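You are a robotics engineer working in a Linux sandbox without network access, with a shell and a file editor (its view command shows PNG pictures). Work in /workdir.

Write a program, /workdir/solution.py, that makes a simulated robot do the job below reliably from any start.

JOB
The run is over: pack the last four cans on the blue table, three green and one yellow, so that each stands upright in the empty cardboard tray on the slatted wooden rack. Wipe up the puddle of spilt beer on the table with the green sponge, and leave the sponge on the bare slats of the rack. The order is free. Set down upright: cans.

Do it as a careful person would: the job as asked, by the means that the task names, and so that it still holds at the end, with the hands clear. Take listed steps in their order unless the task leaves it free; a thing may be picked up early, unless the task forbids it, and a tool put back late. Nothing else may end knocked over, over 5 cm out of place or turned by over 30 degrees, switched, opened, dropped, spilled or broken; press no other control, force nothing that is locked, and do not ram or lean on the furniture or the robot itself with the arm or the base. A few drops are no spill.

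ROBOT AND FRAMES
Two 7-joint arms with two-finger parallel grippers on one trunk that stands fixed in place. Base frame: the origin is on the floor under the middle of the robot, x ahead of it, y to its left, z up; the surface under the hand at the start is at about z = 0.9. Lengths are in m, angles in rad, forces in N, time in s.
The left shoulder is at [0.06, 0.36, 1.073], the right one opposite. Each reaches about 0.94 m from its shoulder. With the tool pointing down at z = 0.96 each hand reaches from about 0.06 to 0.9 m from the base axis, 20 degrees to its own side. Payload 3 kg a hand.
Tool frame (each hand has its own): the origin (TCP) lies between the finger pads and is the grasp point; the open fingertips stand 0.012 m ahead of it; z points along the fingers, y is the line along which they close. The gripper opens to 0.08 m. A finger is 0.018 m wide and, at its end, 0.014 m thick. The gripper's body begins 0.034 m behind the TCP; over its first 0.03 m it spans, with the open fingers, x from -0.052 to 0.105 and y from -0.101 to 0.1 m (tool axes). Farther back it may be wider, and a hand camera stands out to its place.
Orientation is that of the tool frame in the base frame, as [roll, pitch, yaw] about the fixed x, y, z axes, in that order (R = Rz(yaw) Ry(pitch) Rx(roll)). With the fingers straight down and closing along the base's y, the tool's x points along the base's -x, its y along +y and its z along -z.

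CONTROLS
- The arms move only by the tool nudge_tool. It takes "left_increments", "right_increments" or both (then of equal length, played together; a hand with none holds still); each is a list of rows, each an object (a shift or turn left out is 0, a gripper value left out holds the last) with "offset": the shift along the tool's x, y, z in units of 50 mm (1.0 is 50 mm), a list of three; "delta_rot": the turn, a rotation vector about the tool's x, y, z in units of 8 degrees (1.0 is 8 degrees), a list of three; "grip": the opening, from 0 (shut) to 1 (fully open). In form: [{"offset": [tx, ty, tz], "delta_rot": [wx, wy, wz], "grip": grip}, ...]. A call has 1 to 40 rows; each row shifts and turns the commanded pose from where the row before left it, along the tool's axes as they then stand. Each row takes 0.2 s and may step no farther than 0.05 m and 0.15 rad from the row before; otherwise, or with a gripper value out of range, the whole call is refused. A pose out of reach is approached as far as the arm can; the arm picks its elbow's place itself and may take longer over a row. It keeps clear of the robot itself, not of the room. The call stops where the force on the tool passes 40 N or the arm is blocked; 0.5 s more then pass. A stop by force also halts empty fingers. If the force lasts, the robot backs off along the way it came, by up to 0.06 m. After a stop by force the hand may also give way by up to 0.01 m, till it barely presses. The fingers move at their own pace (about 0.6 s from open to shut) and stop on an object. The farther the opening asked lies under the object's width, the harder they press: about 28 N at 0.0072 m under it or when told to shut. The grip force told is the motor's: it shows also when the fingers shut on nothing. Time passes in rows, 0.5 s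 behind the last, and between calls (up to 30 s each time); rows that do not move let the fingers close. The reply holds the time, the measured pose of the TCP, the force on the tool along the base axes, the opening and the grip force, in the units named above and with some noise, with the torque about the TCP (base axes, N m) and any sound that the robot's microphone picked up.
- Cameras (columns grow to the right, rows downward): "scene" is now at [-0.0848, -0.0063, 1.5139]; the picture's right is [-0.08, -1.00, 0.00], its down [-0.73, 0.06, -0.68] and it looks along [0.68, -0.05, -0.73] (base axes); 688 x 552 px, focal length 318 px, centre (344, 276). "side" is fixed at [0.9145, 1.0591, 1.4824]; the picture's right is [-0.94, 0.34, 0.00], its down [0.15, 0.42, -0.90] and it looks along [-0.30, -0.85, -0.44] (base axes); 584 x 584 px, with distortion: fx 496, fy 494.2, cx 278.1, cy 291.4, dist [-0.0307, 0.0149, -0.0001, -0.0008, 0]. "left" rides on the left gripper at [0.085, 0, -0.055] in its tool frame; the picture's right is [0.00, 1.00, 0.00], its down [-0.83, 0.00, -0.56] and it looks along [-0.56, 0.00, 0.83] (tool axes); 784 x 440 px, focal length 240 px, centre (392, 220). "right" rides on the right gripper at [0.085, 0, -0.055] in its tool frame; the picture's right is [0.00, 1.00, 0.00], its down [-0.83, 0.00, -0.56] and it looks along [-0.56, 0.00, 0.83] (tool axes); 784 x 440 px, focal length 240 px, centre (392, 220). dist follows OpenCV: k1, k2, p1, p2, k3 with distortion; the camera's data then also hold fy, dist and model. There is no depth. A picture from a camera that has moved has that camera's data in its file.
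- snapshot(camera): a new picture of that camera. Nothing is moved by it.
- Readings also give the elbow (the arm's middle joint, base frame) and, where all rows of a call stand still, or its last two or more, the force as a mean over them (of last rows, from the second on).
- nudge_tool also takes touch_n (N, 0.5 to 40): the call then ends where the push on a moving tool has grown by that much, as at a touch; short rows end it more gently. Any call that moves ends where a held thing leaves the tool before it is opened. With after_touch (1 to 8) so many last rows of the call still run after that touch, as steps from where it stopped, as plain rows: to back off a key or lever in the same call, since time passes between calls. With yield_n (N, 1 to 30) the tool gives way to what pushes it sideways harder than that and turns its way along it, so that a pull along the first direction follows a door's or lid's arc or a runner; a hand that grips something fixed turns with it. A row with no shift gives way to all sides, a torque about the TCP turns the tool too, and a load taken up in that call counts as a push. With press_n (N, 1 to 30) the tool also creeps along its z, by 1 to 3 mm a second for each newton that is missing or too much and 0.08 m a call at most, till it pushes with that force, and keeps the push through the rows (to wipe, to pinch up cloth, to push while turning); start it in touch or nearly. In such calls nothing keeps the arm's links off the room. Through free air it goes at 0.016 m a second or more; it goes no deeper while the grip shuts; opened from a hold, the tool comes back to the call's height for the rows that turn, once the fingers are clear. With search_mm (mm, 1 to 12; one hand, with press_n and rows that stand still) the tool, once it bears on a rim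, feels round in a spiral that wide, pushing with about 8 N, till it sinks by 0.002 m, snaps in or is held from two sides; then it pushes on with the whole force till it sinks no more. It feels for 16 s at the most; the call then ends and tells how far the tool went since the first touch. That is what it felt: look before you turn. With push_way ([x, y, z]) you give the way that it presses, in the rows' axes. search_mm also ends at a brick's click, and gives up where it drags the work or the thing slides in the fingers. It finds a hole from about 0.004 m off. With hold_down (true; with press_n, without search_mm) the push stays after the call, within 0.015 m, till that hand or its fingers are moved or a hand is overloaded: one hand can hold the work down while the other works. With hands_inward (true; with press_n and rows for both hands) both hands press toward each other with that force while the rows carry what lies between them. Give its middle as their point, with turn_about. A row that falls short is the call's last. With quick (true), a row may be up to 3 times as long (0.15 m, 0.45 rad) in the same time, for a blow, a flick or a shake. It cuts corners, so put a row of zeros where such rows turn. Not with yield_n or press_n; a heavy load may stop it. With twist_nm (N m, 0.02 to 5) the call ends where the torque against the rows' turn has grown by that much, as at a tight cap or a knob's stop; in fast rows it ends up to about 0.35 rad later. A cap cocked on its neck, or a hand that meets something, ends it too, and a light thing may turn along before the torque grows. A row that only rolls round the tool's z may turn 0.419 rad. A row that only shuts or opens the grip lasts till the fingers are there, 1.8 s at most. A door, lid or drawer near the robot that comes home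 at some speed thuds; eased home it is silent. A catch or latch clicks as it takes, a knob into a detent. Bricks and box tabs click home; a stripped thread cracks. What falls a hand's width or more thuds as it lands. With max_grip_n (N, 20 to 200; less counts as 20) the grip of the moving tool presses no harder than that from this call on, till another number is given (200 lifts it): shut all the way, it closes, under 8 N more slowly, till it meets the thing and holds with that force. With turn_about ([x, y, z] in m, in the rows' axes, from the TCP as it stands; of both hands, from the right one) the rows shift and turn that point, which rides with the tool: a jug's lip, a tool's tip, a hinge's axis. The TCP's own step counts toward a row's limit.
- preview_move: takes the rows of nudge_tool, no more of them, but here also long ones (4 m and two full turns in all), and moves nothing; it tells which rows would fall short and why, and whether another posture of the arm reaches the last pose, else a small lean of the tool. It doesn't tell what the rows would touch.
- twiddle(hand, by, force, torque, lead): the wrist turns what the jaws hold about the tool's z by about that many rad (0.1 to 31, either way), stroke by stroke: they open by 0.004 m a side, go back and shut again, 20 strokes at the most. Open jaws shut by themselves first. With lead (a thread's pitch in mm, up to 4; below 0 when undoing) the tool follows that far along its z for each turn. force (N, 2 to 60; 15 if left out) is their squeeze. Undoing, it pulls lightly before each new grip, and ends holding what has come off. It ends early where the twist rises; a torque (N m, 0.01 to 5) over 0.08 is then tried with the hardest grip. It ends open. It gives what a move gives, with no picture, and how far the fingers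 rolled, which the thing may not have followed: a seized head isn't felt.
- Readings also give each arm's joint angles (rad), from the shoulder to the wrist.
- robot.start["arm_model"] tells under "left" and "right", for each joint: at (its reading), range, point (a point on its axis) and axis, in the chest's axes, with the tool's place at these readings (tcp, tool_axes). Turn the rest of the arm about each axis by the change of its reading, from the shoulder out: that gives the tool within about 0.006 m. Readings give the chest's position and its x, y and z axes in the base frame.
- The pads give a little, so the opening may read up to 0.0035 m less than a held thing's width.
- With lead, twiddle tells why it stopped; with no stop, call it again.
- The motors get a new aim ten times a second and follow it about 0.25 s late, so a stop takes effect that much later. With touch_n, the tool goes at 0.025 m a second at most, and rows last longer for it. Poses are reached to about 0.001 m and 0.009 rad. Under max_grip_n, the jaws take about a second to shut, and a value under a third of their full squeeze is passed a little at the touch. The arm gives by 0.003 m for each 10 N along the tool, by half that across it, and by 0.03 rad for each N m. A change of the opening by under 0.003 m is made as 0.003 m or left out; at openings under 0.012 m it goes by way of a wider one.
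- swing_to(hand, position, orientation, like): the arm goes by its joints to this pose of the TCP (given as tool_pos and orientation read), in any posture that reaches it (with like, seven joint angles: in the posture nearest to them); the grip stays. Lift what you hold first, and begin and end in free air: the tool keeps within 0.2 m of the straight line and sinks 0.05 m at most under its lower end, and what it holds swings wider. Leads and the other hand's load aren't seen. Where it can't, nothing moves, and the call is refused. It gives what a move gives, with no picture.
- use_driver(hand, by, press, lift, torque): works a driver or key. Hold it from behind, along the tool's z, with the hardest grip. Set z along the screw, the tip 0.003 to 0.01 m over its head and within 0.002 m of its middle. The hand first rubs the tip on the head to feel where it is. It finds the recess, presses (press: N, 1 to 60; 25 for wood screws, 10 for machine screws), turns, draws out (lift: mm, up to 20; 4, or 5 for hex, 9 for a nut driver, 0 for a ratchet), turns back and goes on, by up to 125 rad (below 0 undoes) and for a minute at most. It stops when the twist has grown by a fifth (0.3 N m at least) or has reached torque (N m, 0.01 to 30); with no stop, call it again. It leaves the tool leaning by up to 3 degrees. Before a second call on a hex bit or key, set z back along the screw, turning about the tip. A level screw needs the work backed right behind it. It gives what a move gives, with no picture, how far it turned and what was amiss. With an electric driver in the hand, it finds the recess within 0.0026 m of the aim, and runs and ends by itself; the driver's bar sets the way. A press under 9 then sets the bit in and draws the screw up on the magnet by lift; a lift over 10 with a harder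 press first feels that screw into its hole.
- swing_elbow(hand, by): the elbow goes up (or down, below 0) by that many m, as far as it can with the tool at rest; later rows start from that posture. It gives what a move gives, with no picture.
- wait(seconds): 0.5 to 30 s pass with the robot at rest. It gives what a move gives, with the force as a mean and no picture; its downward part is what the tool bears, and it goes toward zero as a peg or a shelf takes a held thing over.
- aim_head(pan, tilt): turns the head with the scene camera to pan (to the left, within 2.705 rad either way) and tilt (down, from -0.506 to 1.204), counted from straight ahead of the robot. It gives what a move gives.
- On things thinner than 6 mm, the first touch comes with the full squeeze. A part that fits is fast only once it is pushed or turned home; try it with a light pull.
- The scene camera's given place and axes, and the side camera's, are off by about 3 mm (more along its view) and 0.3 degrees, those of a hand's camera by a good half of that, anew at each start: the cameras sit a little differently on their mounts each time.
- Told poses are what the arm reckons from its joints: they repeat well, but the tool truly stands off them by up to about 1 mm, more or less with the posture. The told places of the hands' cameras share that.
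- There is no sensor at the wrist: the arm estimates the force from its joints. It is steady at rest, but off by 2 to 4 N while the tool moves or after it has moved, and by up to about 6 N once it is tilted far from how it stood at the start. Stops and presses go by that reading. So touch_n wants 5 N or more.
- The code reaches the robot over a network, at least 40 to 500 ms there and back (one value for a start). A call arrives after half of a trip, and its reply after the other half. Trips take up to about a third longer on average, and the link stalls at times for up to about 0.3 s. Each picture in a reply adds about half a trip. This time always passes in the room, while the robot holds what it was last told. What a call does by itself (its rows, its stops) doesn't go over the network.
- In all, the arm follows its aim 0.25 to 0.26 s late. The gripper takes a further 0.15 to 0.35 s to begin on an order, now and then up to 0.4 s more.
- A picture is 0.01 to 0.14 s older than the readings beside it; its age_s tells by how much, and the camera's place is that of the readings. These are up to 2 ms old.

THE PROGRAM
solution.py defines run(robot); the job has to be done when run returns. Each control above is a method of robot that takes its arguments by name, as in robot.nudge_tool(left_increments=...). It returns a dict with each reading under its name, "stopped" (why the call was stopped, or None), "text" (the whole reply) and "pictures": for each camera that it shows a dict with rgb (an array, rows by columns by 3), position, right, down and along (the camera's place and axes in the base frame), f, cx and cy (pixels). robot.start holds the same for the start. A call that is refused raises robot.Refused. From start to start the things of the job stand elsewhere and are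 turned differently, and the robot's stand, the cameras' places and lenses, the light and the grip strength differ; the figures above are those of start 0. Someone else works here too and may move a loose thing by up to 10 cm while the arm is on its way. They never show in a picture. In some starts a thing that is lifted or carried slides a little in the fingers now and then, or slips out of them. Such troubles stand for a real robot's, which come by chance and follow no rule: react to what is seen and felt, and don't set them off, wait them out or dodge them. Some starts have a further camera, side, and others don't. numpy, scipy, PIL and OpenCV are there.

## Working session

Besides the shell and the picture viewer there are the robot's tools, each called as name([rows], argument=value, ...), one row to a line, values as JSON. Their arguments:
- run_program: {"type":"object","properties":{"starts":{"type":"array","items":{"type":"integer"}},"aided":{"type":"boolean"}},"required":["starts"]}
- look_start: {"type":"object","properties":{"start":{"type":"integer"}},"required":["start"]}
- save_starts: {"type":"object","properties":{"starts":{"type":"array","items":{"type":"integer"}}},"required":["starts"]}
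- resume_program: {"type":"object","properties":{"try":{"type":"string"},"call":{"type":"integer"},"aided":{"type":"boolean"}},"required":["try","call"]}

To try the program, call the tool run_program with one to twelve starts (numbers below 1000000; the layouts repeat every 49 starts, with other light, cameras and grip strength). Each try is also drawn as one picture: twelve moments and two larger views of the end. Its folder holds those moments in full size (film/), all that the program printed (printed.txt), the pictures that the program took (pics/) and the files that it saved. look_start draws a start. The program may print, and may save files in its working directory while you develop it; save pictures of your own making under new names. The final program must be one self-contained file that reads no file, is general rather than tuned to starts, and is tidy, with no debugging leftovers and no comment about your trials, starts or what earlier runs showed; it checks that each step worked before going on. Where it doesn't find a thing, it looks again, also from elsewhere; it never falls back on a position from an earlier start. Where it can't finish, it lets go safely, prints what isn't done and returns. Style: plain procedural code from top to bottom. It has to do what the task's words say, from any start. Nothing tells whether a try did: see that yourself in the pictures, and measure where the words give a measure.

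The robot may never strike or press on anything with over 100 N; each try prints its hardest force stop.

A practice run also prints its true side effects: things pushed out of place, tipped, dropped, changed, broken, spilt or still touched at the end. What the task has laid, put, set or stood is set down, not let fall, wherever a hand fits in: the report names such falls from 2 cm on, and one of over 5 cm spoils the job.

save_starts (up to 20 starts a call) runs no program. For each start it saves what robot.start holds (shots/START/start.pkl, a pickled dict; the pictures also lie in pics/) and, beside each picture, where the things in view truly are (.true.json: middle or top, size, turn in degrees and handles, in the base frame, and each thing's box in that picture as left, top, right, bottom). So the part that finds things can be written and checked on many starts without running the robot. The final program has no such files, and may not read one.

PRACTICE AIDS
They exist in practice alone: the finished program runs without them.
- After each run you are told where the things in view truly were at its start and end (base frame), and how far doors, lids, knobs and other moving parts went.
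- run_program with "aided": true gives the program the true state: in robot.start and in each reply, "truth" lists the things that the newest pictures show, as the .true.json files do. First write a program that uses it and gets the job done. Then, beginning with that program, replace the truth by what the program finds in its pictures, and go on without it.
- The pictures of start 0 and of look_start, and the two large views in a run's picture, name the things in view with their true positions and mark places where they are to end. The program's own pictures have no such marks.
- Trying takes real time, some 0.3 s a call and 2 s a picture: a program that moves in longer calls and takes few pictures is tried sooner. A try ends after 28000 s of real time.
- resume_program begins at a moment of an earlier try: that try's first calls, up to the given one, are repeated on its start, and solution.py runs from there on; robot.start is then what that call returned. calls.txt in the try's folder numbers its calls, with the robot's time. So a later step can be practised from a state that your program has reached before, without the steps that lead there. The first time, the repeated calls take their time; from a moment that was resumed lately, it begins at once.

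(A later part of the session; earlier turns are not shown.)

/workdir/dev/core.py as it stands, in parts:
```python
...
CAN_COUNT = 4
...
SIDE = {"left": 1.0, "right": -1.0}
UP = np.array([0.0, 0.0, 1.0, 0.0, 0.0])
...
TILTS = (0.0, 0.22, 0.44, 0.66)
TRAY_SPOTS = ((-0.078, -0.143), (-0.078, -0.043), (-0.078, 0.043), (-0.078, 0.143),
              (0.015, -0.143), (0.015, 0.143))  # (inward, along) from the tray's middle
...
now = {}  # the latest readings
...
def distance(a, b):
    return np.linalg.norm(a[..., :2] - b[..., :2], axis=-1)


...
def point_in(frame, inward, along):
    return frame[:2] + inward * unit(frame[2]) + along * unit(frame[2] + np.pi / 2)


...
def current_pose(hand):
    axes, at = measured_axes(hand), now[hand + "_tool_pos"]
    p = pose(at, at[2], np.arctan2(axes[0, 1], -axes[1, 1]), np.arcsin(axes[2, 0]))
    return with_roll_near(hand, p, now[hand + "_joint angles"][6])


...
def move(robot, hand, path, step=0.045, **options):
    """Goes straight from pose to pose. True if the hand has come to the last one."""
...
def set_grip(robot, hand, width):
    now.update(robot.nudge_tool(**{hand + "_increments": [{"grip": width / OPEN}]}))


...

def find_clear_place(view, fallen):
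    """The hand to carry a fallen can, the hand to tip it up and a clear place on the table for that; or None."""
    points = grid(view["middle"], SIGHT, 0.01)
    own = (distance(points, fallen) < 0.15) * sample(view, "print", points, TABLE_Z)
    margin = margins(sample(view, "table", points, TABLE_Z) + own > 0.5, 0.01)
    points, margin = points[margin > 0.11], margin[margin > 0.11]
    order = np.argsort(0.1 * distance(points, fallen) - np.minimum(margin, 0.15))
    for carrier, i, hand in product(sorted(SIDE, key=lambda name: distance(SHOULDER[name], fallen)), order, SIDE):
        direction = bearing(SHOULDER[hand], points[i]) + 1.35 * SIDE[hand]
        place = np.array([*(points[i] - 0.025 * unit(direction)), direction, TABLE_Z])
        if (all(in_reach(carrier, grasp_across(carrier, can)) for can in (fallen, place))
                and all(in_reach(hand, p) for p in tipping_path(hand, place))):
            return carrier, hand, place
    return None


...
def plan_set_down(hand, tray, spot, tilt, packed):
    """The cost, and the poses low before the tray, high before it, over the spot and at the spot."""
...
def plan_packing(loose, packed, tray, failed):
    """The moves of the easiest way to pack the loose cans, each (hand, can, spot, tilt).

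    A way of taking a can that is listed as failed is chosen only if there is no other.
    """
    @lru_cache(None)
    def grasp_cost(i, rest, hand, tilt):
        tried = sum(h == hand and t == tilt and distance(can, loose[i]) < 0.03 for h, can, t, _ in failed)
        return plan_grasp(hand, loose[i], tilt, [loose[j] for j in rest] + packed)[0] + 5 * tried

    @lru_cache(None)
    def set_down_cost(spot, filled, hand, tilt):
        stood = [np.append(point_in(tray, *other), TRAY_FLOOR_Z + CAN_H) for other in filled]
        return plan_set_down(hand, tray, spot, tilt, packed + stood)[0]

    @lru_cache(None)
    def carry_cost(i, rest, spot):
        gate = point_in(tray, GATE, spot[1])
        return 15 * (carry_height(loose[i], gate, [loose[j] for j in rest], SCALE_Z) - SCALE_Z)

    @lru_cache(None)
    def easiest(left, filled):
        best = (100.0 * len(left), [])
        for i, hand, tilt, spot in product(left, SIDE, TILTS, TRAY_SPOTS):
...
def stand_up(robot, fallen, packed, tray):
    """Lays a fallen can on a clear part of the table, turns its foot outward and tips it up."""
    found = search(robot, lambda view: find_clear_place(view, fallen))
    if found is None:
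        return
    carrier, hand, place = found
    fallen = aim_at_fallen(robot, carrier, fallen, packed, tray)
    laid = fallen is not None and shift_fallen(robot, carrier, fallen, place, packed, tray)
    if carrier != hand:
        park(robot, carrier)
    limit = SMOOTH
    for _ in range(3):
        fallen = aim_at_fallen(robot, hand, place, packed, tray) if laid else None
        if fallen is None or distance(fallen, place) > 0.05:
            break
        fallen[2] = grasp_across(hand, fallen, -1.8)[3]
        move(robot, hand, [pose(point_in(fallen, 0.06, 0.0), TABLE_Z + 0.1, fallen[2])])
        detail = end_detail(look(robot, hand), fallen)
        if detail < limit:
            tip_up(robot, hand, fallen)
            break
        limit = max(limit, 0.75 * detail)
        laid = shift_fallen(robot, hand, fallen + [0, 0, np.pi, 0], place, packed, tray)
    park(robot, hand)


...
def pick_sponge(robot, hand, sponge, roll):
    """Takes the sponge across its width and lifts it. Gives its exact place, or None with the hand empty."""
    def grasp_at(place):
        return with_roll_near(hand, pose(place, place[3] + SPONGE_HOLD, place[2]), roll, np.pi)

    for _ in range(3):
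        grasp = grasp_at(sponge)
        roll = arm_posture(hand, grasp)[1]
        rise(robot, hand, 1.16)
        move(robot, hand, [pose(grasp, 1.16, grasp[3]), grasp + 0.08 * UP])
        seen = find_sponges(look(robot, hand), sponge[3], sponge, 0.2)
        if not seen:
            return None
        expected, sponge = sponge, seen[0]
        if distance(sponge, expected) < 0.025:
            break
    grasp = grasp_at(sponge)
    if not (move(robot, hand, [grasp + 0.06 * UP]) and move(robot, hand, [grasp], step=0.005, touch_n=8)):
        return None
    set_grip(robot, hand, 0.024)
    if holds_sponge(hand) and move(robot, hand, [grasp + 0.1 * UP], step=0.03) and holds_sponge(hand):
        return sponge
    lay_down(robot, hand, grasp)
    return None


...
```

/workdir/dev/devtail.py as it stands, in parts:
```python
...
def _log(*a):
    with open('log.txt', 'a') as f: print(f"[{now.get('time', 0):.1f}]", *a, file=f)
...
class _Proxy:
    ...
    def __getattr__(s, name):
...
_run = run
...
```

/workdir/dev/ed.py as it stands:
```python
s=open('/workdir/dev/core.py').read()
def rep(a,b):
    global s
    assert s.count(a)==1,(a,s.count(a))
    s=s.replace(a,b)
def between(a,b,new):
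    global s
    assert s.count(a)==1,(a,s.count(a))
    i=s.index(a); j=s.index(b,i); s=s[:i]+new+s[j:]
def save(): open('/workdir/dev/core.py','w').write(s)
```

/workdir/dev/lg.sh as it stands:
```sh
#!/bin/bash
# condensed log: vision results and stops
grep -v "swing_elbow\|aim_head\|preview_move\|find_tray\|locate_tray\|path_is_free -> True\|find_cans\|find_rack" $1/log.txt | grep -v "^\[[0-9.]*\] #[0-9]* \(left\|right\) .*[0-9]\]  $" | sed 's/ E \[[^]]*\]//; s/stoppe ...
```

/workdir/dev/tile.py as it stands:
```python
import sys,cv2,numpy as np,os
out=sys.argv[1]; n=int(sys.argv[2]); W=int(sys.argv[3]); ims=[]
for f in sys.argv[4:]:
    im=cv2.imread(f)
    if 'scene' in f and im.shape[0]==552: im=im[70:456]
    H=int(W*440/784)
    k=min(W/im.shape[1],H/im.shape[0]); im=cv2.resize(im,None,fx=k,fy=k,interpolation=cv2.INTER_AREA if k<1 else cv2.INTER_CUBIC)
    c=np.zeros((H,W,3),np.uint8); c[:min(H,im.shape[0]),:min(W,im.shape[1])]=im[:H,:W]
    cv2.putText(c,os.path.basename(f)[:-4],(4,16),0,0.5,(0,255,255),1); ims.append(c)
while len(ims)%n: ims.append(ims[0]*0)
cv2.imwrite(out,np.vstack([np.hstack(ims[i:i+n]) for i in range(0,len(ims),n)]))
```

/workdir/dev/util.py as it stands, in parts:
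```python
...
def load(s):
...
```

run_program(starts=[101,102,104,117,118], aided=true)

```text
start 101: the program ran to its end; ended at 523 s after 291 calls; force stops 0; side effects: can tipped; can on the floor; can was dropped, not set down; sponge was laid on the spill, not wiped over it; picture: runs/017_start101/film.png
truly, at the start (base frame, m): dark ale can middle [0.347, -0.124, 0.978], turned 111.0 degrees; empty tray top [0.762, -0.121, 0.945], turned -89.0 degrees; dark ale can middle [0.336, -0.279, 0.978], turned 5.0 degrees; dark ale can middle [0.348, -0.35, 0.978], turned 38.0 degrees; pilsner can middle [0.425, 0.089, 0.978], turned 46.0 degrees; sponge middle [0.527, 0.271, 0.916]; slatted rack top [0.83, 0.095, 0.942], turned -90.0 degrees; can tab middle [0.417, 0.096, 1.054], turned to -0.0 degrees (shut 0.0, open 85.0); can tab middle [0.353, -0.133, 1.054], turned to -0.0 degrees (shut 0.0, open 85.0); can tab middle [0.328, -0.271, 1.054], turned to -0.0 degrees (shut 0.0, open 85.0); can tab middle [0.34, -0.356, 1.054], turned to -0.0 degrees (shut 0.0, open 85.0); scale power key middle [0.526, -0.246, 0.924], slid to -0.0 (shut 0.0, open 0.002); digital scale middle [0.516, -0.18, 0.917], turned 41.0 degrees; scale zero key middle [0.58, -0.198, 0.924], slid to -0.0 (shut 0.0, open 0.002); empty tray middle [0.762, -0.121, 0.979], turned -89.0 degrees
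truly, at the end (base frame, m): dark ale can middle [0.274, 1.005, 0.033], turned 92.0 degrees; empty tray top [0.762, -0.121, 0.945], turned -89.0 degrees; dark ale can middle [0.684, -0.17, 1.023], turned 5.0 degrees; dark ale can middle [0.687, -0.27, 1.023], turned 45.0 degrees; pilsner can middle [0.684, -0.083, 1.023], turned 23.0 degrees; sponge middle [0.56, 0.264, 0.916]; slatted rack top [0.83, 0.095, 0.942], turned -90.0 degrees; far outfeed clamp knob middle [0.448, -0.79, 1.007], turned to 0.0 degrees (shut 0.0, open 180.0); red stop button middle [0.65, 0.633, 0.967], slid to -0.0 (shut 0.0, open 0.005)
truly, parts that move: can tab turns from 0 (shut) to 85 (open) degrees: -0 at the start, -0 to -0 on the way, -0 at the end; can tab turns from 0 (shut) to 85 (open) degrees: -0 at the start, -0 to -0 on the way, -0 at the end; can tab turns from 0 (shut) to 85 (open) degrees: -0 at the start, -0 to -0 on the way, -0 at the end; can tab turns from 0 (shut) to 85 (open) degrees: -0 at the start, -0 to -0 on the way, -0 at the end; scale power key slides from 0 (shut) to 2 (open) mm: -0 at the start, -0 to -0 on the way, -0 at the end; scale zero key slides from 0 (shut) to 2 (open) mm: -0 at the start, -0 to -0 on the way, -0 at the end; red stop button slides from 0 (shut) to 5 (open) mm: -0 at the start, -0 to -0 on the way, -0 at the end; far outfeed clamp knob turns from 0 (shut) to 180 (open) degrees: 0 at the start, 0 to 0 on the way, 0 at the end
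Not done: only 3 of the 4 cans stand in the tray.
Not done: the puddle was not seen to be wiped up.
Not done: the sponge does not lie on the rack's slats.

start 102: the program ran to its end; ended at 348 s after 196 calls; force stops 0; side effects: none; picture: runs/017_start102/film.png
truly, at the start (base frame, m): dark ale can middle [0.383, -0.134, 0.978], turned -59.0 degrees; empty tray top [0.812, -0.121, 0.945], turned -89.0 degrees; dark ale can middle [0.386, -0.279, 0.978], turned 5.0 degrees; dark ale can middle [0.398, -0.35, 0.978], turned 38.0 degrees; pilsner can middle [0.543, 0.208, 0.978], turned 86.0 degrees; sponge middle [0.585, 0.318, 0.916]; slatted rack top [0.88, 0.095, 0.942], turned -90.0 degrees; can tab middle [0.532, 0.209, 1.054], turned to -0.0 degrees (shut 0.0, open 85.0); can tab middle [0.39, -0.356, 1.054], turned to -0.0 degrees (shut 0.0, open 85.0); can tab middle [0.378, -0.271, 1.054], turned to -0.0 degrees (shut 0.0, open 85.0); can tab middle [0.376, -0.126, 1.054], turned to -0.0 degrees (shut 0.0, open 85.0); scale power key middle [0.576, -0.246, 0.924], slid to -0.0 (shut 0.0, open 0.002); digital scale middle [0.566, -0.18, 0.917], turned 41.0 degrees; scale zero key middle [0.63, -0.198, 0.924], slid to -0.0 (shut 0.0, open 0.002)
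truly, at the end (base frame, m): dark ale can middle [0.735, -0.17, 1.023], turned -25.0 degrees; empty tray top [0.812, -0.121, 0.945], turned -89.0 degrees; dark ale can middle [0.735, -0.268, 1.023], turned 5.0 degrees; dark ale can middle [0.731, -0.085, 1.023], turned 134.0 degrees; pilsner can middle [0.731, 0.017, 1.023], turned 54.0 degrees; sponge middle [0.762, 0.389, 0.958]; slatted rack top [0.88, 0.095, 0.942], turned -90.0 degrees; near outfeed clamp knob middle [0.302, -0.79, 1.007], turned to 0.0 degrees (shut 0.0, open 180.0); far outfeed clamp knob middle [0.498, -0.79, 1.007], turned to 0.0 degrees (shut 0.0, open 180.0)
truly, parts that move: can tab turns from 0 (shut) to 85 (open) degrees: -0 at the start, -0 to -0 on the way, -0 at the end; can tab turns from 0 (shut) to 85 (open) degrees: -0 at the start, -0 to -0 on the way, -0 at the end; can tab turns from 0 (shut) to 85 (open) degrees: -0 at the start, -0 to -0 on the way, -0 at the end; can tab turns from 0 (shut) to 85 (open) degrees: -0 at the start, -0 to -0 on the way, -0 at the end; scale power key slides from 0 (shut) to 2 (open) mm: -0 at the start, -0 to -0 on the way, -0 at the end; scale zero key slides from 0 (shut) to 2 (open) mm: -0 at the start, -0 to -0 on the way, -0 at the end; near outfeed clamp knob turns from 0 (shut) to 180 (open) degrees: 0 at the start, 0 to 0 on the way, 0 at the end; far outfeed clamp knob turns from 0 (shut) to 180 (open) degrees: 0 at the start, 0 to 0 on the way, 0 at the end
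Done: the cans stand in the tray, the table is dry and the sponge lies on the slats.

start 104: the program ran to its end; ended at 1296 s after 682 calls; force stops 0; side effects: sponge was laid on the spill, not wiped over it; picture: runs/017_start104/film.png
truly, at the start (base frame, m): dark ale can middle [0.39, -0.139, 0.978], turned 15.0 degrees; empty tray top [0.812, -0.071, 0.945], turned -89.0 degrees; dark ale can middle [0.386, -0.229, 0.978], turned 5.0 degrees; dark ale can middle [0.398, -0.3, 0.978], turned 38.0 degrees; pilsner can middle [0.457, 0.243, 0.978], turned -120.0 degrees; sponge middle [0.412, 0.132, 0.916]; slatted rack top [0.88, 0.145, 0.942], turned -90.0 degrees; can tab middle [0.466, 0.238, 1.054], turned to -0.0 degrees (shut 0.0, open 85.0); can tab middle [0.39, -0.306, 1.054], turned to -0.0 degrees (shut 0.0, open 85.0); scale power key middle [0.576, -0.196, 0.924], slid to -0.0 (shut 0.0, open 0.002); can tab middle [0.378, -0.221, 1.054], turned to -0.0 degrees (shut 0.0, open 85.0); scale zero key middle [0.63, -0.148, 0.924], slid to -0.0 (shut 0.0, open 0.002); can tab middle [0.38, -0.144, 1.054], turned to -0.0 degrees (shut 0.0, open 85.0); digital scale middle [0.566, -0.13, 0.917], turned 41.0 degrees; empty tray middle [0.812, -0.071, 0.979], turned -89.0 degrees
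truly, at the end (base frame, m): dark ale can middle [0.53, 0.017, 0.978], turned -23.0 degrees; empty tray top [0.812, -0.071, 0.945], turned -89.0 degrees; dark ale can middle [0.732, -0.121, 1.023], turned 46.0 degrees; dark ale can middle [0.736, -0.219, 1.023], turned 47.0 degrees; pilsner can middle [0.73, 0.066, 1.023], turned -176.0 degrees; sponge middle [0.412, 0.132, 0.916]; slatted rack top [0.88, 0.145, 0.942], turned -90.0 degrees; near outfeed clamp knob middle [0.302, -0.74, 1.007], turned to 0.0 degrees (shut 0.0, open 180.0); far outfeed clamp knob middle [0.498, -0.74, 1.007], turned to 0.0 degrees (shut 0.0, open 180.0); air regulator knob middle [0.439, -0.944, 1.236], turned to 0.0 degrees (shut -135.0, open 135.0)
truly, parts that move: can tab turns from 0 (shut) to 85 (open) degrees: -0 at the start, -0 to -0 on the way, -0 at the end; can tab turns from 0 (shut) to 85 (open) degrees: -0 at the start, -0 to -0 on the way, -0 at the end; scale power key slides from 0 (shut) to 2 (open) mm: -0 at the start, -0 to -0 on the way, -0 at the end; can tab turns from 0 (shut) to 85 (open) degrees: -0 at the start, -0 to -0 on the way, -0 at the end; scale zero key slides from 0 (shut) to 2 (open) mm: -0 at the start, -0 to -0 on the way, -0 at the end; can tab turns from 0 (shut) to 85 (open) degrees: -0 at the start, -0 to -0 on the way, -0 at the end; near outfeed clamp knob turns from 0 (shut) to 180 (open) degrees: 0 at the start, 0 to 0 on the way, 0 at the end; far outfeed clamp knob turns from 0 (shut) to 180 (open) degrees: 0 at the start, 0 to 0 on the way, 0 at the end
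Not done: only 3 of the 4 cans stand in the tray.
Not done: the puddle was not seen to be wiped up.
Not done: the sponge does not lie on the rack's slats.

start 117: the program ran to its end; ended at 1165 s after 682 calls; force stops 0; side effects: sponge was laid on the spill, not wiped over it; picture: runs/017_start117/film.png
truly, at the start (base frame, m): dark ale can middle [0.392, -0.142, 0.978], turned -173.0 degrees; empty tray top [0.812, -0.071, 0.945], turned -89.0 degrees; dark ale can middle [0.386, -0.229, 0.978], turned 5.0 degrees; dark ale can middle [0.398, -0.3, 0.978], turned 38.0 degrees; pilsner can middle [0.389, 0.174, 0.978], turned 138.0 degrees; sponge middle [0.535, 0.275, 0.916]; slatted rack top [0.88, 0.145, 0.942], turned -90.0 degrees; scale power key middle [0.576, -0.195, 0.924], slid to -0.0 (shut 0.0, open 0.002); can tab middle [0.39, -0.306, 1.054], turned to -0.0 degrees (shut 0.0, open 85.0); can tab middle [0.378, -0.221, 1.054], turned to -0.0 degrees (shut 0.0, open 85.0); can tab middle [0.402, -0.139, 1.054], turned to -0.0 degrees (shut 0.0, open 85.0); scale zero key middle [0.63, -0.148, 0.924], slid to -0.0 (shut 0.0, open 0.002); digital scale middle [0.566, -0.13, 0.917], turned 41.0 degrees; empty tray middle [0.812, -0.071, 0.979], turned -89.0 degrees; can tab middle [0.382, 0.166, 1.054], turned to -0.0 degrees (shut 0.0, open 85.0)
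truly, at the end (base frame, m): dark ale can middle [0.524, 0.033, 0.978], turned -168.0 degrees; empty tray top [0.812, -0.071, 0.945], turned -89.0 degrees; dark ale can middle [0.736, -0.118, 1.023], turned 53.0 degrees; dark ale can middle [0.738, -0.216, 1.023], turned 47.0 degrees; pilsner can middle [0.734, 0.068, 1.023], turned 89.0 degrees; sponge middle [0.57, 0.193, 0.916]; slatted rack top [0.88, 0.145, 0.942], turned -90.0 degrees; near outfeed clamp knob middle [0.302, -0.74, 1.007], turned to 0.0 degrees (shut 0.0, open 180.0); far outfeed clamp knob middle [0.498, -0.74, 1.007], turned to 0.0 degrees (shut 0.0, open 180.0); air regulator knob middle [0.439, -0.943, 1.236], turned to 0.0 degrees (shut -135.0, open 135.0)
truly, parts that move: scale power key slides from 0 (shut) to 2 (open) mm: -0 at the start, -0 to -0 on the way, -0 at the end; can tab turns from 0 (shut) to 85 (open) degrees: -0 at the start, -0 to -0 on the way, -0 at the end; can tab turns from 0 (shut) to 85 (open) degrees: -0 at the start, -0 to -0 on the way, -0 at the end; can tab turns from 0 (shut) to 85 (open) degrees: -0 at the start, -0 to -0 on the way, -0 at the end; scale zero key slides from 0 (shut) to 2 (open) mm: -0 at the start, -0 to -0 on the way, -0 at the end; can tab turns from 0 (shut) to 85 (open) degrees: -0 at the start, -0 to -0 on the way, -0 at the end; near outfeed clamp knob turns from 0 (shut) to 180 (open) degrees: 0 at the start, 0 to 0 on the way, 0 at the end; far outfeed clamp knob turns from 0 (shut) to 180 (open) degrees: 0 at the start, 0 to 0 on the way, 0 at the end
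Not done: only 3 of the 4 cans stand in the tray.
Not done: the puddle was not seen to be wiped up.
Not done: the sponge does not lie on the rack's slats.

start 118: the program ran to its end; ended at 1252 s after 697 calls; force stops 0; side effects: can tipped; can on the floor; sponge was laid on the spill, not wiped over it; picture: runs/017_start118/film.png
truly, at the start (base frame, m): dark ale can middle [0.392, -0.209, 0.978], turned 125.0 degrees; empty tray top [0.812, -0.121, 0.945], turned -89.0 degrees; dark ale can middle [0.386, -0.279, 0.978], turned 5.0 degrees; dark ale can middle [0.398, -0.35, 0.978], turned 38.0 degrees; pilsner can middle [0.484, 0.09, 0.978], turned -78.0 degrees; sponge middle [0.46, 0.271, 0.916]; slatted rack top [0.88, 0.095, 0.942], turned -90.0 degrees; can tab middle [0.495, 0.092, 1.054], turned to -0.0 degrees (shut 0.0, open 85.0); can tab middle [0.39, -0.356, 1.054], turned to -0.0 degrees (shut 0.0, open 85.0); can tab middle [0.378, -0.271, 1.054], turned to -0.0 degrees (shut 0.0, open 85.0); can tab middle [0.4, -0.217, 1.054], turned to -0.0 degrees (shut 0.0, open 85.0); scale power key middle [0.576, -0.245, 0.924], slid to -0.0 (shut 0.0, open 0.002); digital scale middle [0.566, -0.18, 0.917], turned 41.0 degrees; scale zero key middle [0.63, -0.198, 0.924], slid to -0.0 (shut 0.0, open 0.002); empty tray middle [0.812, -0.121, 0.979], turned -89.0 degrees
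truly, at the end (base frame, m): dark ale can middle [0.006, 0.504, 0.033], turned -141.0 degrees; empty tray top [0.812, -0.121, 0.945], turned -89.0 degrees; dark ale can middle [0.735, -0.269, 1.023], turned 5.0 degrees; dark ale can middle [0.735, -0.17, 1.023], turned 54.0 degrees; pilsner can middle [0.729, 0.018, 1.023], turned -94.0 degrees; sponge middle [0.432, 0.266, 0.916]; slatted rack top [0.88, 0.095, 0.942], turned -90.0 degrees; near outfeed clamp knob middle [0.302, -0.79, 1.007], turned to 0.0 degrees (shut 0.0, open 180.0); far outfeed clamp knob middle [0.498, -0.79, 1.007], turned to 0.0 degrees (shut 0.0, open 180.0); air regulator knob middle [0.439, -0.993, 1.236], turned to 0.0 degrees (shut -135.0, open 135.0)
truly, parts that move: can tab turns from 0 (shut) to 85 (open) degrees: -0 at the start, -0 to -0 on the way, -0 at the end; can tab turns from 0 (shut) to 85 (open) degrees: -0 at the start, -0 to -0 on the way, -0 at the end; can tab turns from 0 (shut) to 85 (open) degrees: -0 at the start, -0 to -0 on the way, -0 at the end; can tab turns from 0 (shut) to 85 (open) degrees: -0 at the start, -0 to -0 on the way, -0 at the end; scale power key slides from 0 (shut) to 2 (open) mm: -0 at the start, -0 to -0 on the way, -0 at the end; scale zero key slides from 0 (shut) to 2 (open) mm: -0 at the start, -0 to -0 on the way, -0 at the end; near outfeed clamp knob turns from 0 (shut) to 180 (open) degrees: 0 at the start, 0 to 0 on the way, 0 at the end; far outfeed clamp knob turns from 0 (shut) to 180 (open) degrees: 0 at the start, 0 to 0 on the way, 0 at the end
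Not done: only 3 of the 4 cans stand in the tray.
Not done: the puddle was not seen to be wiped up.
Not done: the sponge does not lie on the rack's slats.
```

```bash
cd /workdir; cat > dev/lg2.sh <<'E'
#!/bin/bash
/workdir/dev/lg.sh $1 ${2:-170} | grep -v "snapshot\|find_can_near -> \[\|aim_at_can -> \[\|r 1[0-9] .*touch$\|lower_till_touch -> -\?0.00[0-4]" | awk '{k=$0; sub(/^\[[0-9.]*\] /,"",k); if (k ~ /TRUE/) { if (k==last) next; last=k }; print}'
E
chmod +x dev/lg2.sh; echo == 104; dev/lg2.sh runs/017_start104 | head -60 | tail -48 | cut -c1-150; echo == 101; dev/lg2.sh runs/017_start101 | head -60 | cut -c1-150
```

```text
== 104
[166.4] find_fallen -> [0.4826, 0.0567, 0.725, 0.9]
[166.4] plan_packing -> ()
[166.4] find_clear_place -> (left, left, [0.4612, 0.2922, 1.2425, 0.9])
[173.0] find_fallen -> [0.474, 0.0461, 0.85, 0.9]
[199.1] shift_fallen -> True
[202.9]    TRUE G [0.46, 0.29, 0.933] tilt 90 dir 1.2
[202.9] find_fallen -> [0.4651, 0.2912, 1.225, 0.9]
[205.4] end_detail -> 0.050001115
[237.3] shift_fallen -> True
[241.0]    TRUE G [0.463, 0.294, 0.933] tilt 90 dir 4.38
[241.0] find_fallen -> [0.4577, 0.2941, 1.175, 0.9]
[243.6] end_detail -> 0.024456246
[258.9] #113 left 5 {'touch_n': 5} [0.5017, 0.4009, 1.0372] F [0.4, 0.4, -4.1] w 0.065 29.0 STOP r 2 (left hand): touch
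[261.9] tip_up -> None
[267.5] stand_up -> None
[267.5] plan_packing -> ()
[267.5] plan_hand_over -> (left, [0.5048, 0.3968, 1.057], 0.0000, ([0.4493, -0.0742, 1.091, 0.2793, 0.0], [0.4493, -0.0742, 1.091, 0.2793, 0.0], [0.44
[297.3] carry_can -> True
[303.8] plan_packing -> ()
[303.8] plan_hand_over -> (right, [0.4583, -0.0742, 1.057], 0.0000, ([0.5293, 0.0058, 1.091, 5.8643, 0.0], [0.5293, 0.0058, 1.091, 5.8643, 0.0], [0.52
[334.3] carry_can -> True
[341.4] plan_packing -> ()
[341.4] plan_hand_over -> (left, [0.5353, 0.0078, 1.057], 0.0000, ([0.4493, -0.0642, 1.091, 0.2793, 0.0], [0.4493, -0.0642, 1.091, 0.2793, 0.0], [0.44
[370.6] carry_can -> True
[377.5] plan_packing -> ()
[377.5] plan_hand_over -> (right, [0.4583, -0.0644, 1.057], 0.0000, ([0.5293, 0.0158, 1.091, 5.8643, 0.0], [0.5293, 0.0158, 1.091, 5.8643, 0.0], [0.52
[407.4] carry_can -> True
[414.6] plan_packing -> ()
[414.6] plan_hand_over -> (left, [0.5351, 0.0182, 1.057], 0.0000, ([0.4493, -0.0642, 1.091, 0.2793, 0.0], [0.4493, -0.0642, 1.091, 0.2793, 0.0], [0.44
[444.9] carry_can -> True
[451.4] plan_packing -> ()
[451.4] plan_hand_over -> (right, [0.4583, -0.0644, 1.057], 0.0000, ([0.5193, 0.0158, 1.091, 5.8643, 0.0], [0.5193, 0.0158, 1.091, 5.8643, 0.0], [0.51
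[480.9] carry_can -> True
[487.3] plan_packing -> ()
[487.3] plan_hand_over -> (left, [0.5273, 0.0173, 1.057], 0.0000, ([0.4493, -0.0642, 1.091, 0.2793, 0.0], [0.4493, -0.0642, 1.091, 0.2793, 0.0], [0.44
[516.5] carry_can -> True
[522.6] plan_packing -> ()
[522.6] plan_hand_over -> (right, [0.4583, -0.0644, 1.057], 0.0000, ([0.5193, 0.0358, 1.091, 5.8643, 0.0], [0.5193, 0.0358, 1.091, 5.8643, 0.0], [0.51
[552.9] carry_can -> True
[559.8] plan_packing -> ()
[559.8] plan_hand_over -> (left, [0.5243, 0.0368, 1.057], 0.0000, ([0.4493, -0.0642, 1.091, 0.2793, 0.0], [0.4493, -0.0642, 1.091, 0.2793, 0.0], [0.44
[589.1] carry_can -> True
[596.1] plan_packing -> ()
[596.1] plan_hand_over -> (right, [0.4573, -0.0642, 1.057], 0.0000, ([0.5293, 0.0258, 1.091, 5.8643, 0.0], [0.5293, 0.0258, 1.091, 5.8643, 0.0], [0.52
[625.5] carry_can -> True
[631.8] plan_packing -> ()
[631.8] plan_hand_over -> (left, [0.5355, 0.0271, 1.057], 0.0000, ([0.4493, -0.0642, 1.091, 0.2793, 0.0], [0.4493, -0.0642, 1.091, 0.2793, 0.0], [0.44
[662.6] carry_can -> True
== 101
[26.9] #11 wait 
[36.3] TOPPLED at [0.442 0.289]
[41.7]    TRUE G [0.274, 1.005, 0.033] tilt 90 dir 3.18
[52.8] find_fallen -> None
[52.8] plan_packing -> ((right, [0.3473, -0.362, 1.057], (-0.0780, -0.1430), 0.0000), (left, [0.3779, 0.4299, 1.057], (-0.0780, 0.1430), 0.2200), (rig
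[88.2] carry_can -> True
[91.8] find_fallen -> None
[91.8] find_fallen -> None
[91.8] find_fallen -> None
[99.1] find_fallen -> None
[103.2] find_fallen -> None
[114.7] find_fallen -> None
[123.6] plan_packing -> ((right, [0.4243, 0.0875, 1.057], (-0.0780, -0.0430), 0.0000), (left, [0.3797, 0.1723, 1.057], (0.0150, 0.1430), 0.4400), (lef
[138.8] #68 right 16  [0.4411, 0.0605, 1.0915] F [-1.3, 1.7, -0.3] w 0.0 17.3 STOP r 5 (right hand): the held thing left the tool
[142.3] carry_can -> False
[149.7] find_fallen -> None
[149.7] plan_packing -> ((right, [0.4247, 0.0871, 1.057], (-0.0780, 0.0430), 0.2200), (left, [0.3771, 0.4351, 1.057], (-0.0780, 0.1430), 0.2200), (rig
[184.7] carry_can -> True
[189.0] find_fallen -> None
[189.0] find_fallen -> None
[189.0] find_fallen -> None
[196.0] find_fallen -> None
[200.1] find_fallen -> None
[210.5] find_fallen -> None
[219.6] plan_packing -> ((right, [0.3327, -0.2897, 1.057], (-0.0780, -0.0430), 0.0000), (left, [0.4135, 0.1555, 1.057], (-0.0780, 0.1430), 0.2200))
[249.8] carry_can -> True
[254.5] find_fallen -> None
[254.5] plan_packing -> ((left, [0.377, 0.4323, 1.057], (-0.0780, 0.1430), 0.2200))
[258.4] find_can_near -> None
[258.4] aim_at_can -> None
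[262.6] find_fallen -> None
[262.6] find_fallen -> None
[262.6] find_fallen -> None
[269.6] find_fallen -> None
[273.7] find_fallen -> None
[285.6] find_fallen -> None
[294.4] find_fallen -> None
[303.3] find_fallen -> None
[303.3] find_puddle -> (<1014 pts [ 0.363 -0.016]>, <1486 pts [ 0.364 -0.012]>)
[303.3] find_sponge -> [0.5545, 0.2635, 2.2865, 0.9]
[313.5] pick_sponge -> None
[320.4] find_sponge -> [0.5547, 0.2632, 2.2865, 0.9]
[330.6] pick_sponge -> None
[336.9] find_sponge -> [0.5547, 0.2632, 2.2865, 0.9]
[346.4] pick_sponge -> None
[352.6] find_sponge -> [0.5542, 0.2625, 2.2455, 0.9]
[362.0] pick_sponge -> None
[368.3] find_sponge -> [0.5547, 0.2632, 2.2865, 0.9]
[377.9] pick_sponge -> None
[384.4] find_sponge -> [0.5547, 0.2632, 2.2865, 0.9]
[393.7] pick_sponge -> None
[399.8] find_sponge -> [0.5544, 0.2622, 2.2455, 0.9]
[399.8] find_fallen -> None
[399.8] plan_packing -> ((left, [0.38, 0.4295, 1.057], (-0.0780, 0.1430), 0.2200))
[403.5] find_can_near -> None
[403.5] aim_at_can -> None
[407.8] find_fallen -> None
[407.8] plan_packing -> ((left, [0.3797, 0.4306, 1.057], (-0.0780, 0.1430), 0.4400))
[411.8] find_can_near -> None
[411.8] aim_at_can -> None
```

```bash
cd /workdir; echo == 118; dev/lg2.sh runs/017_start118 | grep -v "find_fallen -> None" | head -12 | cut -c1-150; echo == 101;  sed -n '/^\[303.3\] find_sponge/,/pick_sponge/p' runs/017_start101/log.txt | cut -c1-250; echo == 117;  dev/lg2.sh runs/017_start117 | grep -v "find_fallen -> None" | head -24 | cut -c1-150;  ls runs/017_start101/pics | sed -n 70,100p | grep png | tr '\n' ' '
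```

```text
== 118
[26.6] #11 wait 
[37.6] TOPPLED at [0.519 0.31 ]
[42.0]    TRUE G [0.573, 0.309, 0.933] tilt 90 dir 1.22
[54.4] find_fallen -> [0.592, 0.3299, 1.2, 0.9]
[54.4] plan_packing -> ((right, [0.3915, -0.2854, 1.057], (-0.0780, -0.1430), 0.2200), (right, [0.4046, -0.3557, 1.057], (-0.0780, -0.0430), 0.2200), 
[87.2] carry_can -> True
[91.0] find_fallen -> [0.5901, 0.3306, 1.2, 0.9]
[91.0] plan_packing -> ((right, [0.4046, -0.3557, 1.057], (-0.0780, -0.0430), 0.2200), (left, [0.4935, 0.092, 1.057], (-0.0780, 0.1430), 0.4400))
[121.6] carry_can -> True
[125.8] find_fallen -> [0.5901, 0.3306, 1.2, 0.9]
[125.8] plan_packing -> ((left, [0.4941, 0.0923, 1.057], (-0.0780, 0.1430), 0.4400))
[155.4] carry_can -> True
== 101
[303.3] find_sponge -> [0.5545, 0.2635, 2.2865, 0.9]
[303.3] #158 snapshot scene
[303.3]    TRUE dark ale can [0.274, 1.005, 0.033] tilt 90 dir 3.18
[303.3] find_rack_spot -> [0.7065, 0.3515, 0.963, 0.017, 0.0]
[303.3] #159 left 12  [0.5537, 0.2624, 1.0013] F [0.8, 0.7, -1.1] w 0.0798 0.1 E [0.126, 0.3421, 1.3921]  
[308.6] #160 snapshot left
[308.6]    TRUE dark ale can [0.274, 1.005, 0.033] tilt 90 dir 3.18
[308.6] #161 left 1  [0.5593, 0.265, 0.9809] F [2.6, -1.9, 0.2] w 0.0798 0.0 E [0.142, 0.345, 1.3892]  
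[310.1] #162 left 12 {'touch_n': 8} [0.5597, 0.2629, 0.9252] F [1.6, 0.0, 0.6] w 0.0798 0.0 E [0.175, 0.348, 1.3788] STOP stopped in row 12 (left hand): the force on the tool changed by as much as was asked; the commanded pose now lies on the row's l
[313.5] pick_sponge -> None
== 117
[23.8] #11 wait 
[32.1] TOPPLED at [0.501 0.352]
[36.9]    TRUE G [0.582, 0.436, 0.933] tilt 90 dir 2.5
[48.8] find_fallen -> [0.5983, 0.4435, -0.6, 0.9]
[48.8] plan_packing -> ((left, [0.4021, 0.1822, 1.057], (-0.0780, 0.1430), 0.2200), (right, [0.3997, -0.2339, 1.057], (-0.0780, -0.0430), 0.2200), (ri
[79.4] carry_can -> True
[84.5] find_fallen -> [0.5995, 0.4419, -0.65, 0.9]
[84.5] plan_packing -> ((right, [0.4004, -0.2338, 1.057], (-0.0780, -0.0430), 0.2200), (right, [0.4151, -0.3065, 1.057], (-0.0780, -0.1430), 0.0000))
[114.3] carry_can -> True
[118.6] find_fallen -> [0.5981, 0.4424, -0.625, 0.9]
[118.6] plan_packing -> ((right, [0.4154, -0.3064, 1.057], (-0.0780, -0.1430), 0.0000))
[147.4] carry_can -> True
[151.5] find_fallen -> [0.5989, 0.4431, -0.625, 0.9]
[151.5] plan_packing -> ()
[151.5] find_clear_place -> (left, left, [0.5254, 0.4272, 1.5454, 0.9])
[156.6] find_fallen -> [0.5826, 0.4357, -0.625, 0.9]
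[182.1] shift_fallen -> True
[189.8]    TRUE G [0.525, 0.424, 0.933] tilt 90 dir 4.68
[189.8] find_fallen -> [0.5231, 0.4253, 1.55, 0.9]
[191.8] end_detail -> 0.057943754
[218.1] shift_fallen -> True
[225.9]    TRUE G [0.526, 0.428, 0.933] tilt 90 dir 1.54
[225.9] find_fallen -> [0.5274, 0.4272, 1.55, 0.9]
[228.0] end_detail -> 0.017617173
134_right.png 136_right.png 151_scene.png 152_scene.png 153_left.png 155_left.png 159_scene.png 160_scene.png 161_left.png 162_right.png 164_scene.png 167_scene.png 170_right.png 175_left.png 179_right.png 182_scene.png 
```

```bash
cd /workdir; dev/lg2.sh runs/017_start118 | grep -v "find_fallen -> None" | sed -n 13,50p | cut -c1-170; ls runs/017_start101/pics | grep png | sed -n 52,58p;  python dev/tile.py dev/a.png 2 600 runs/017_start101/pics/185_left.png runs/017_start118/pics/$(ls runs/017_start118/pics | grep left.png | sed -n 4p) 2>&1 | tail -1
```

```text
[159.7] find_fallen -> [0.5893, 0.3288, 1.175, 0.9]
[159.7] plan_packing -> ()
[159.7] find_clear_place -> (left, left, [0.4923, 0.4358, 1.5793, 0.9])
[163.6] find_fallen -> [0.5691, 0.3075, 1.25, 0.9]
[186.2] shift_fallen -> True
[189.5]    TRUE G [0.488, 0.44, 0.933] tilt 90 dir 1.55
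[189.5] find_fallen -> [0.4844, 0.4383, 1.55, 0.9]
[191.5] end_detail -> 0.052238647
[221.2] shift_fallen -> True
[224.5]    TRUE G [0.495, 0.434, 0.933] tilt 90 dir -1.55
[224.5] find_fallen -> [0.5007, 0.4303, -1.55, 0.9]
[226.7] end_detail -> 0.015938893
[240.5] #113 left 5 {'touch_n': 5} [0.499, 0.545, 1.0386] F [-0.1, 0.7, 1.7] w 0.0652 38.7 STOP r 2 (left hand): touch
[243.1] tip_up -> None
[248.1] stand_up -> None
[248.1] plan_packing -> ()
[248.1] plan_hand_over -> (left, [0.5111, 0.5538, 1.057], 0.0000, ([0.4221, 0.0908, 1.091, 0.5585, 0.0], [0.4221, 0.0908, 1.091, 0.5585, 0.0], [0.4221, 0.0908, 1.091, 0.5
[259.8] #129 left 20  [0.4773, 0.4323, 1.0907] F [-0.6, -0.6, 1.7] w 0.0 9.9 STOP r 7 (left hand): the held thing left the tool
[263.9] carry_can -> False
[268.1]    TRUE G [0.395, 0.589, 0.933] tilt 90 dir -0.73
[268.1] find_fallen -> [0.4142, 0.5797, 0.2, 0.9]
[268.1] plan_packing -> ()
[268.1] find_clear_place -> (left, left, [0.4779, 0.5365, 1.8035, 0.9])
[273.5] find_fallen -> [0.3908, 0.5863, -0.725, 0.9]
[300.4] shift_fallen -> True
[308.1]    TRUE G [0.483, 0.539, 0.933] tilt 90 dir 1.78
[308.1] find_fallen -> [0.4824, 0.5358, -1.35, 0.9]
[310.4] end_detail -> 0.02933464
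[340.3] shift_fallen -> True
[343.6]    TRUE G [0.483, 0.533, 0.933] tilt 90 dir -1.33
[343.6] find_fallen -> [0.4853, 0.5323, -1.325, 0.9]
[345.6] end_detail -> 0.050407544
[372.1] shift_fallen -> True
[379.8]    TRUE G [0.476, 0.534, 0.933] tilt 90 dir 1.8
[379.8] find_fallen -> [0.4775, 0.5302, -1.325, 0.9]
[381.9] end_detail -> 0.030018916
[395.9] #183 left 6 {'touch_n': 5} [0.4498, 0.6422, 1.0387] F [-1.7, -0.8, 0.3] w 0.0655 39.9 STOP r 3 (left hand): touch
[398.5] tip_up -> None
184_scene.png
186_left.png
192_scene.png
193_scene.png
195_left.png
201_scene.png
202_scene.png
AttributeError: 'NoneType' object has no attribute 'shape'
```

```bash
cd /workdir; dev/lg2.sh runs/017_start118 | grep -v "find_fallen -> None" | sed -n 51,100p | cut -c1-130; cp runs/017_start101/pics/186_left.png dev/a.png; grep -n "" runs/017_start101/calls.txt | sed -n 160,166p | cut -c1-150
```

```text
[403.7] stand_up -> None
[410.3] plan_packing -> ()
[410.3] plan_hand_over -> (left, [0.4593, 0.6465, 1.057], 0.0000, ([0.4221, 0.0908, 1.091, 0.5585, 0.0], [0.4221, 0.0908, 1.091, 0
[436.0] carry_can -> True
[441.4] plan_packing -> ()
[441.4] plan_hand_over -> (left, [0.4335, 0.095, 1.057], 0.0000, ([0.5123, 0.0008, 1.091, 0.4189, 0.0], [0.5123, 0.0008, 1.091, 0.
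[467.8] carry_can -> True
[473.9] plan_packing -> ()
[473.9] plan_hand_over -> (left, [0.5196, 0.0008, 1.057], 0.0000, ([0.4221, 0.0908, 1.091, 0.5585, 0.0], [0.4221, 0.0908, 1.091, 0
[500.6] carry_can -> True
[505.8] plan_packing -> ()
[505.8] plan_hand_over -> (left, [0.4317, 0.092, 1.057], 0.0000, ([0.5121, 0.0008, 1.091, 0.4189, 0.0], [0.5121, 0.0008, 1.091, 0.
[519.0] #264 left 9  [0.4958, 0.0177, 1.0902] F [-0.2, -0.5, 2.0] w 0.0 30.2 STOP r 8 (left hand): the held thing left the tool
[523.2] carry_can -> False
[528.8] plan_packing -> ()
[528.8] plan_hand_over -> (left, [0.4589, 0.0668, 1.057], 0.0000, ([0.5121, -0.0192, 1.091, 0.4189, 0.0], [0.5121, -0.0192, 1.091,
[554.9] carry_can -> True
[560.3] plan_packing -> ()
[560.3] plan_hand_over -> (right, [0.5211, -0.0202, 1.057], 0.0000, ([0.4221, 0.0908, 1.091, 6.0039, 0.0], [0.4221, 0.0908, 1.091,
[575.3] #300 right 9  [0.4652, 0.0362, 1.0905] F [1.3, -1.6, -2.2] w 0.0 31.0 STOP r 6 (right hand): the held thing left the tool
[579.2] carry_can -> False
[586.1]    TRUE G [0.432, -0.112, 0.933] tilt 90 dir 0.87
[586.1] find_fallen -> [0.4351, -0.1064, 0.925, 0.9]
[586.1] plan_packing -> ()
[586.1] find_clear_place -> (right, left, [0.4857, 0.102, 0.8541, 0.9])
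[591.9] find_fallen -> [0.4314, -0.1111, 0.875, 0.9]
[614.8] shift_fallen -> True
[627.0]    TRUE G [0.481, 0.105, 0.933] tilt 90 dir 0.86
[627.0] find_fallen -> [0.477, 0.1038, 0.875, 0.9]
[629.1] end_detail -> 0.04869673
[655.2] shift_fallen -> True
[662.9]    TRUE G [0.482, 0.099, 0.933] tilt 90 dir 3.98
[662.9] find_fallen -> [0.4848, 0.0975, 0.85, 0.9]
[664.9] end_detail -> 0.07134319
[691.1] shift_fallen -> True
[698.9]    TRUE G [0.483, 0.104, 0.933] tilt 90 dir 0.84
[698.9] find_fallen -> [0.4801, 0.1012, 0.85, 0.9]
[701.0] end_detail -> 0.048686113
[715.1] #356 left 5 {'touch_n': 5} [0.5556, 0.1872, 1.0377] F [0.2, -0.5, 0.0] w 0.0655 40.1 STOP r 3 (left hand): touch
[717.8] tip_up -> None
[723.0] stand_up -> None
[723.0] plan_packing -> ()
[723.0] plan_hand_over -> (left, [0.5641, 0.1858, 1.057], 0.0000, ([0.4221, 0.0908, 1.091, 0.5585, 0.0], [0.4221, 0.0908, 1.091, 0
[748.0] carry_can -> True
[753.0] plan_packing -> ()
[753.0] plan_hand_over -> (left, [0.4305, 0.0926, 1.057], 0.0000, ([0.5121, 0.0008, 1.091, 0.4189, 0.0], [0.5121, 0.0008, 1.091, 0
[778.5] carry_can -> True
[783.9] plan_packing -> ()
[783.9] plan_hand_over -> (right, [0.5196, -0.0007, 1.057], 0.0000, ([0.4221, 0.0908, 1.091, 6.0039, 0.0], [0.4221, 0.0908, 1.091,
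[810.6] carry_can -> True
160:160 308.9 s snapshot
161:161 310.1 s nudge_tool
162:162 313.5 s nudge_tool
163:163 316.1 s nudge_tool
164:164 319.3 s nudge_tool
165:165 320.4 s swing_elbow
166:166 320.7 s snapshot
```

View /workdir/dev/a.png

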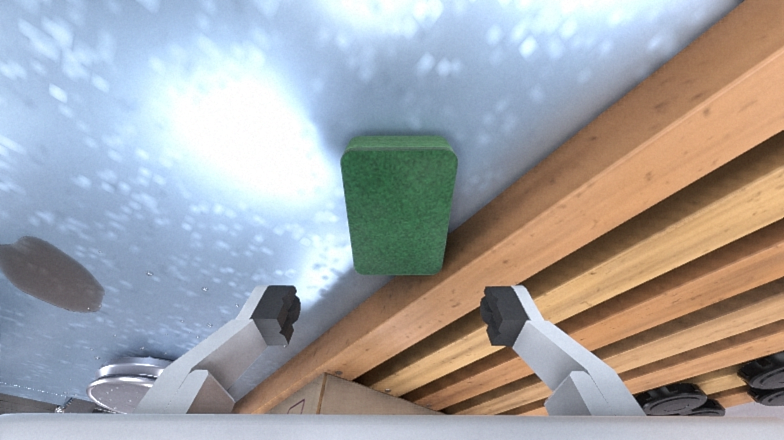

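```bash
cd /workdir/dev; python - <<'E'
from ed import *
rep('''    A way of taking a can that is listed as failed is chosen only if there is no other.
''','''    Room is kept for the cans that can't be taken yet. A way of taking a can that is listed as failed is chosen
    only if there is no other.
''')
rep('''    @lru_cache(None)
    def easiest(left, filled):
        best = (100.0 * len(left), [])
''','''    @lru_cache(None)
    def room_cost(filled):
        if len(packed) + len(filled) >= CAN_COUNT:
            return 0.0
        costs = [(set_down_cost(spot, filled, hand, tilt), spot) for spot in TRAY_SPOTS for hand in SIDE for tilt in TILTS]
        return min([50.0] + [cost + room_cost(filled | {spot}) for cost, spot in costs if cost < np.inf])

    @lru_cache(None)
    def easiest(left, filled):
        best = (100.0 * len(left) + room_cost(filled), [])
''')
rep('''    if not (move(robot, hand, [grasp + 0.06 * UP]) and move(robot, hand, [grasp], step=0.005, touch_n=8)):
        return None
    set_grip(robot, hand, 0.024)
''','''    if move(robot, hand, [grasp + 0.06 * UP]):
        move(robot, hand, [grasp], step=0.005, touch_n=8)
    if distance(current_pose(hand), grasp) > 0.008 or current_pose(hand)[2] - grasp[2] > 0.012:
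        return None
    set_grip(robot, hand, 0.024)
''')
rep("def find_clear_place(view, fallen):","def find_clear_place(view, fallen, tray):")
rep("order = np.argsort(0.1 * distance(points, fallen) - np.minimum(margin, 0.15))","order = np.argsort(0.1 * distance(points, tray) - np.minimum(margin, 0.14))")
rep("find_clear_place(view, fallen))","find_clear_place(view, fallen, tray))")
save()
E
cat > tplan2.py <<'E'
from util import *
from core import *
import time
seen=set()
for s in range(49):
    st,tr=load(s)
    tray=np.array([*tr['tray'],tr['tray_ang']]); key=tuple(np.round(tray,2))
    if key in seen: continue
    seen.add(key); out=[]
    cans=[np.array([*c,1.057]) for c in tr['cans']]
    for k in range(4):
        t0=time.time(); moves=plan_packing(cans[:k]+cans[k+1:],[],tray,[]); t1=time.time()
        packed=[np.append(point_in(tray,*m[2]),1.102) for m in moves]
        ok=[h[0] for h in SIDE if any(plan_set_down(h,tray,sp,t,packed)[0]<np.inf for sp in TRAY_SPOTS for t in TILTS)]
        out.append(f"{len(moves)}{''.join(ok) or '-NONE'}")
    print(s,key,out,round(t1-t0,1))
E
python tplan2.py | sed 's/np.float64//g'
cat > exp_letgo.py <<'E'

class _Clumsy(_Proxy):
    """opens the hand at chosen moments of a can's carry"""
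    def __init__(s, r):
        super().__init__(r)
        s.rng = np.random.default_rng(int(np.asarray(r.start['pictures']['scene']['rgb'], float).sum()) % 100000)
        s.left = 2; s.count = s.rng.integers(3, 60)
    def nudge_tool(s, **k):
        call = _Proxy.__getattr__(s, 'nudge_tool')
        h = 'left' if 'left_increments' in k else 'right'; rows = k[h + '_increments']
        if s.left and now.get(h + '_grip_force', 0) > 8 and now[h + '_gripper_width'] > 0.05 and len(k) == 1 and 'grip' not in rows[0]:
            if s.count < len(rows):
                i = int(s.count); s.left -= 1; s.count = s.rng.integers(3, 40)
                rows = [dict(q) for q in rows[:i + 3]]; rows[max(i - 1, 0)]['grip'] = 1.0
                r = dict(call(**{h + '_increments': rows})); r['stopped'] = 'let go'; _log('LET GO at', r[h + '_tool_pos']); return r
            s.count -= len(rows)
        return call(**k)
def run(robot):
    _run(_Clumsy(robot))
E
cat core.py devtail.py exp_letgo.py > ../solution.py
```

```text
0 ((0.81), (-0.12), (0.02)) ['3r', '3r', '3r', '3lr'] 4.1
1 ((0.81), (-0.02), (0.02)) ['3lr', '3lr', '3lr', '3lr'] 4.1
2 ((0.81), (-0.17), (0.02)) ['3lr', '3lr', '3lr', '3lr'] 4.3
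3 ((0.76), (-0.12), (0.02)) ['3r', '3r', '3r', '3lr'] 5.3
6 ((0.81), (-0.07), (0.02)) ['3lr', '3lr', '3lr', '3lr'] 4.0
9 ((0.86), (-0.12), (0.02)) ['3r', '3r', '3r', '3lr'] 2.1
15 ((0.86), (-0.07), (0.02)) ['3lr', '3lr', '3lr', '3lr'] 2.1
24 ((0.86), (-0.02), (0.02)) ['3l', '3l', '3l', '3lr'] 3.0
32 ((0.91), (0.03), (0.02)) ['3r', '3r', '3r', '3r'] 1.2
36 ((0.69), (0.52), (0.8)) ['3l', '3l', '3l', '3l'] 5.1
```

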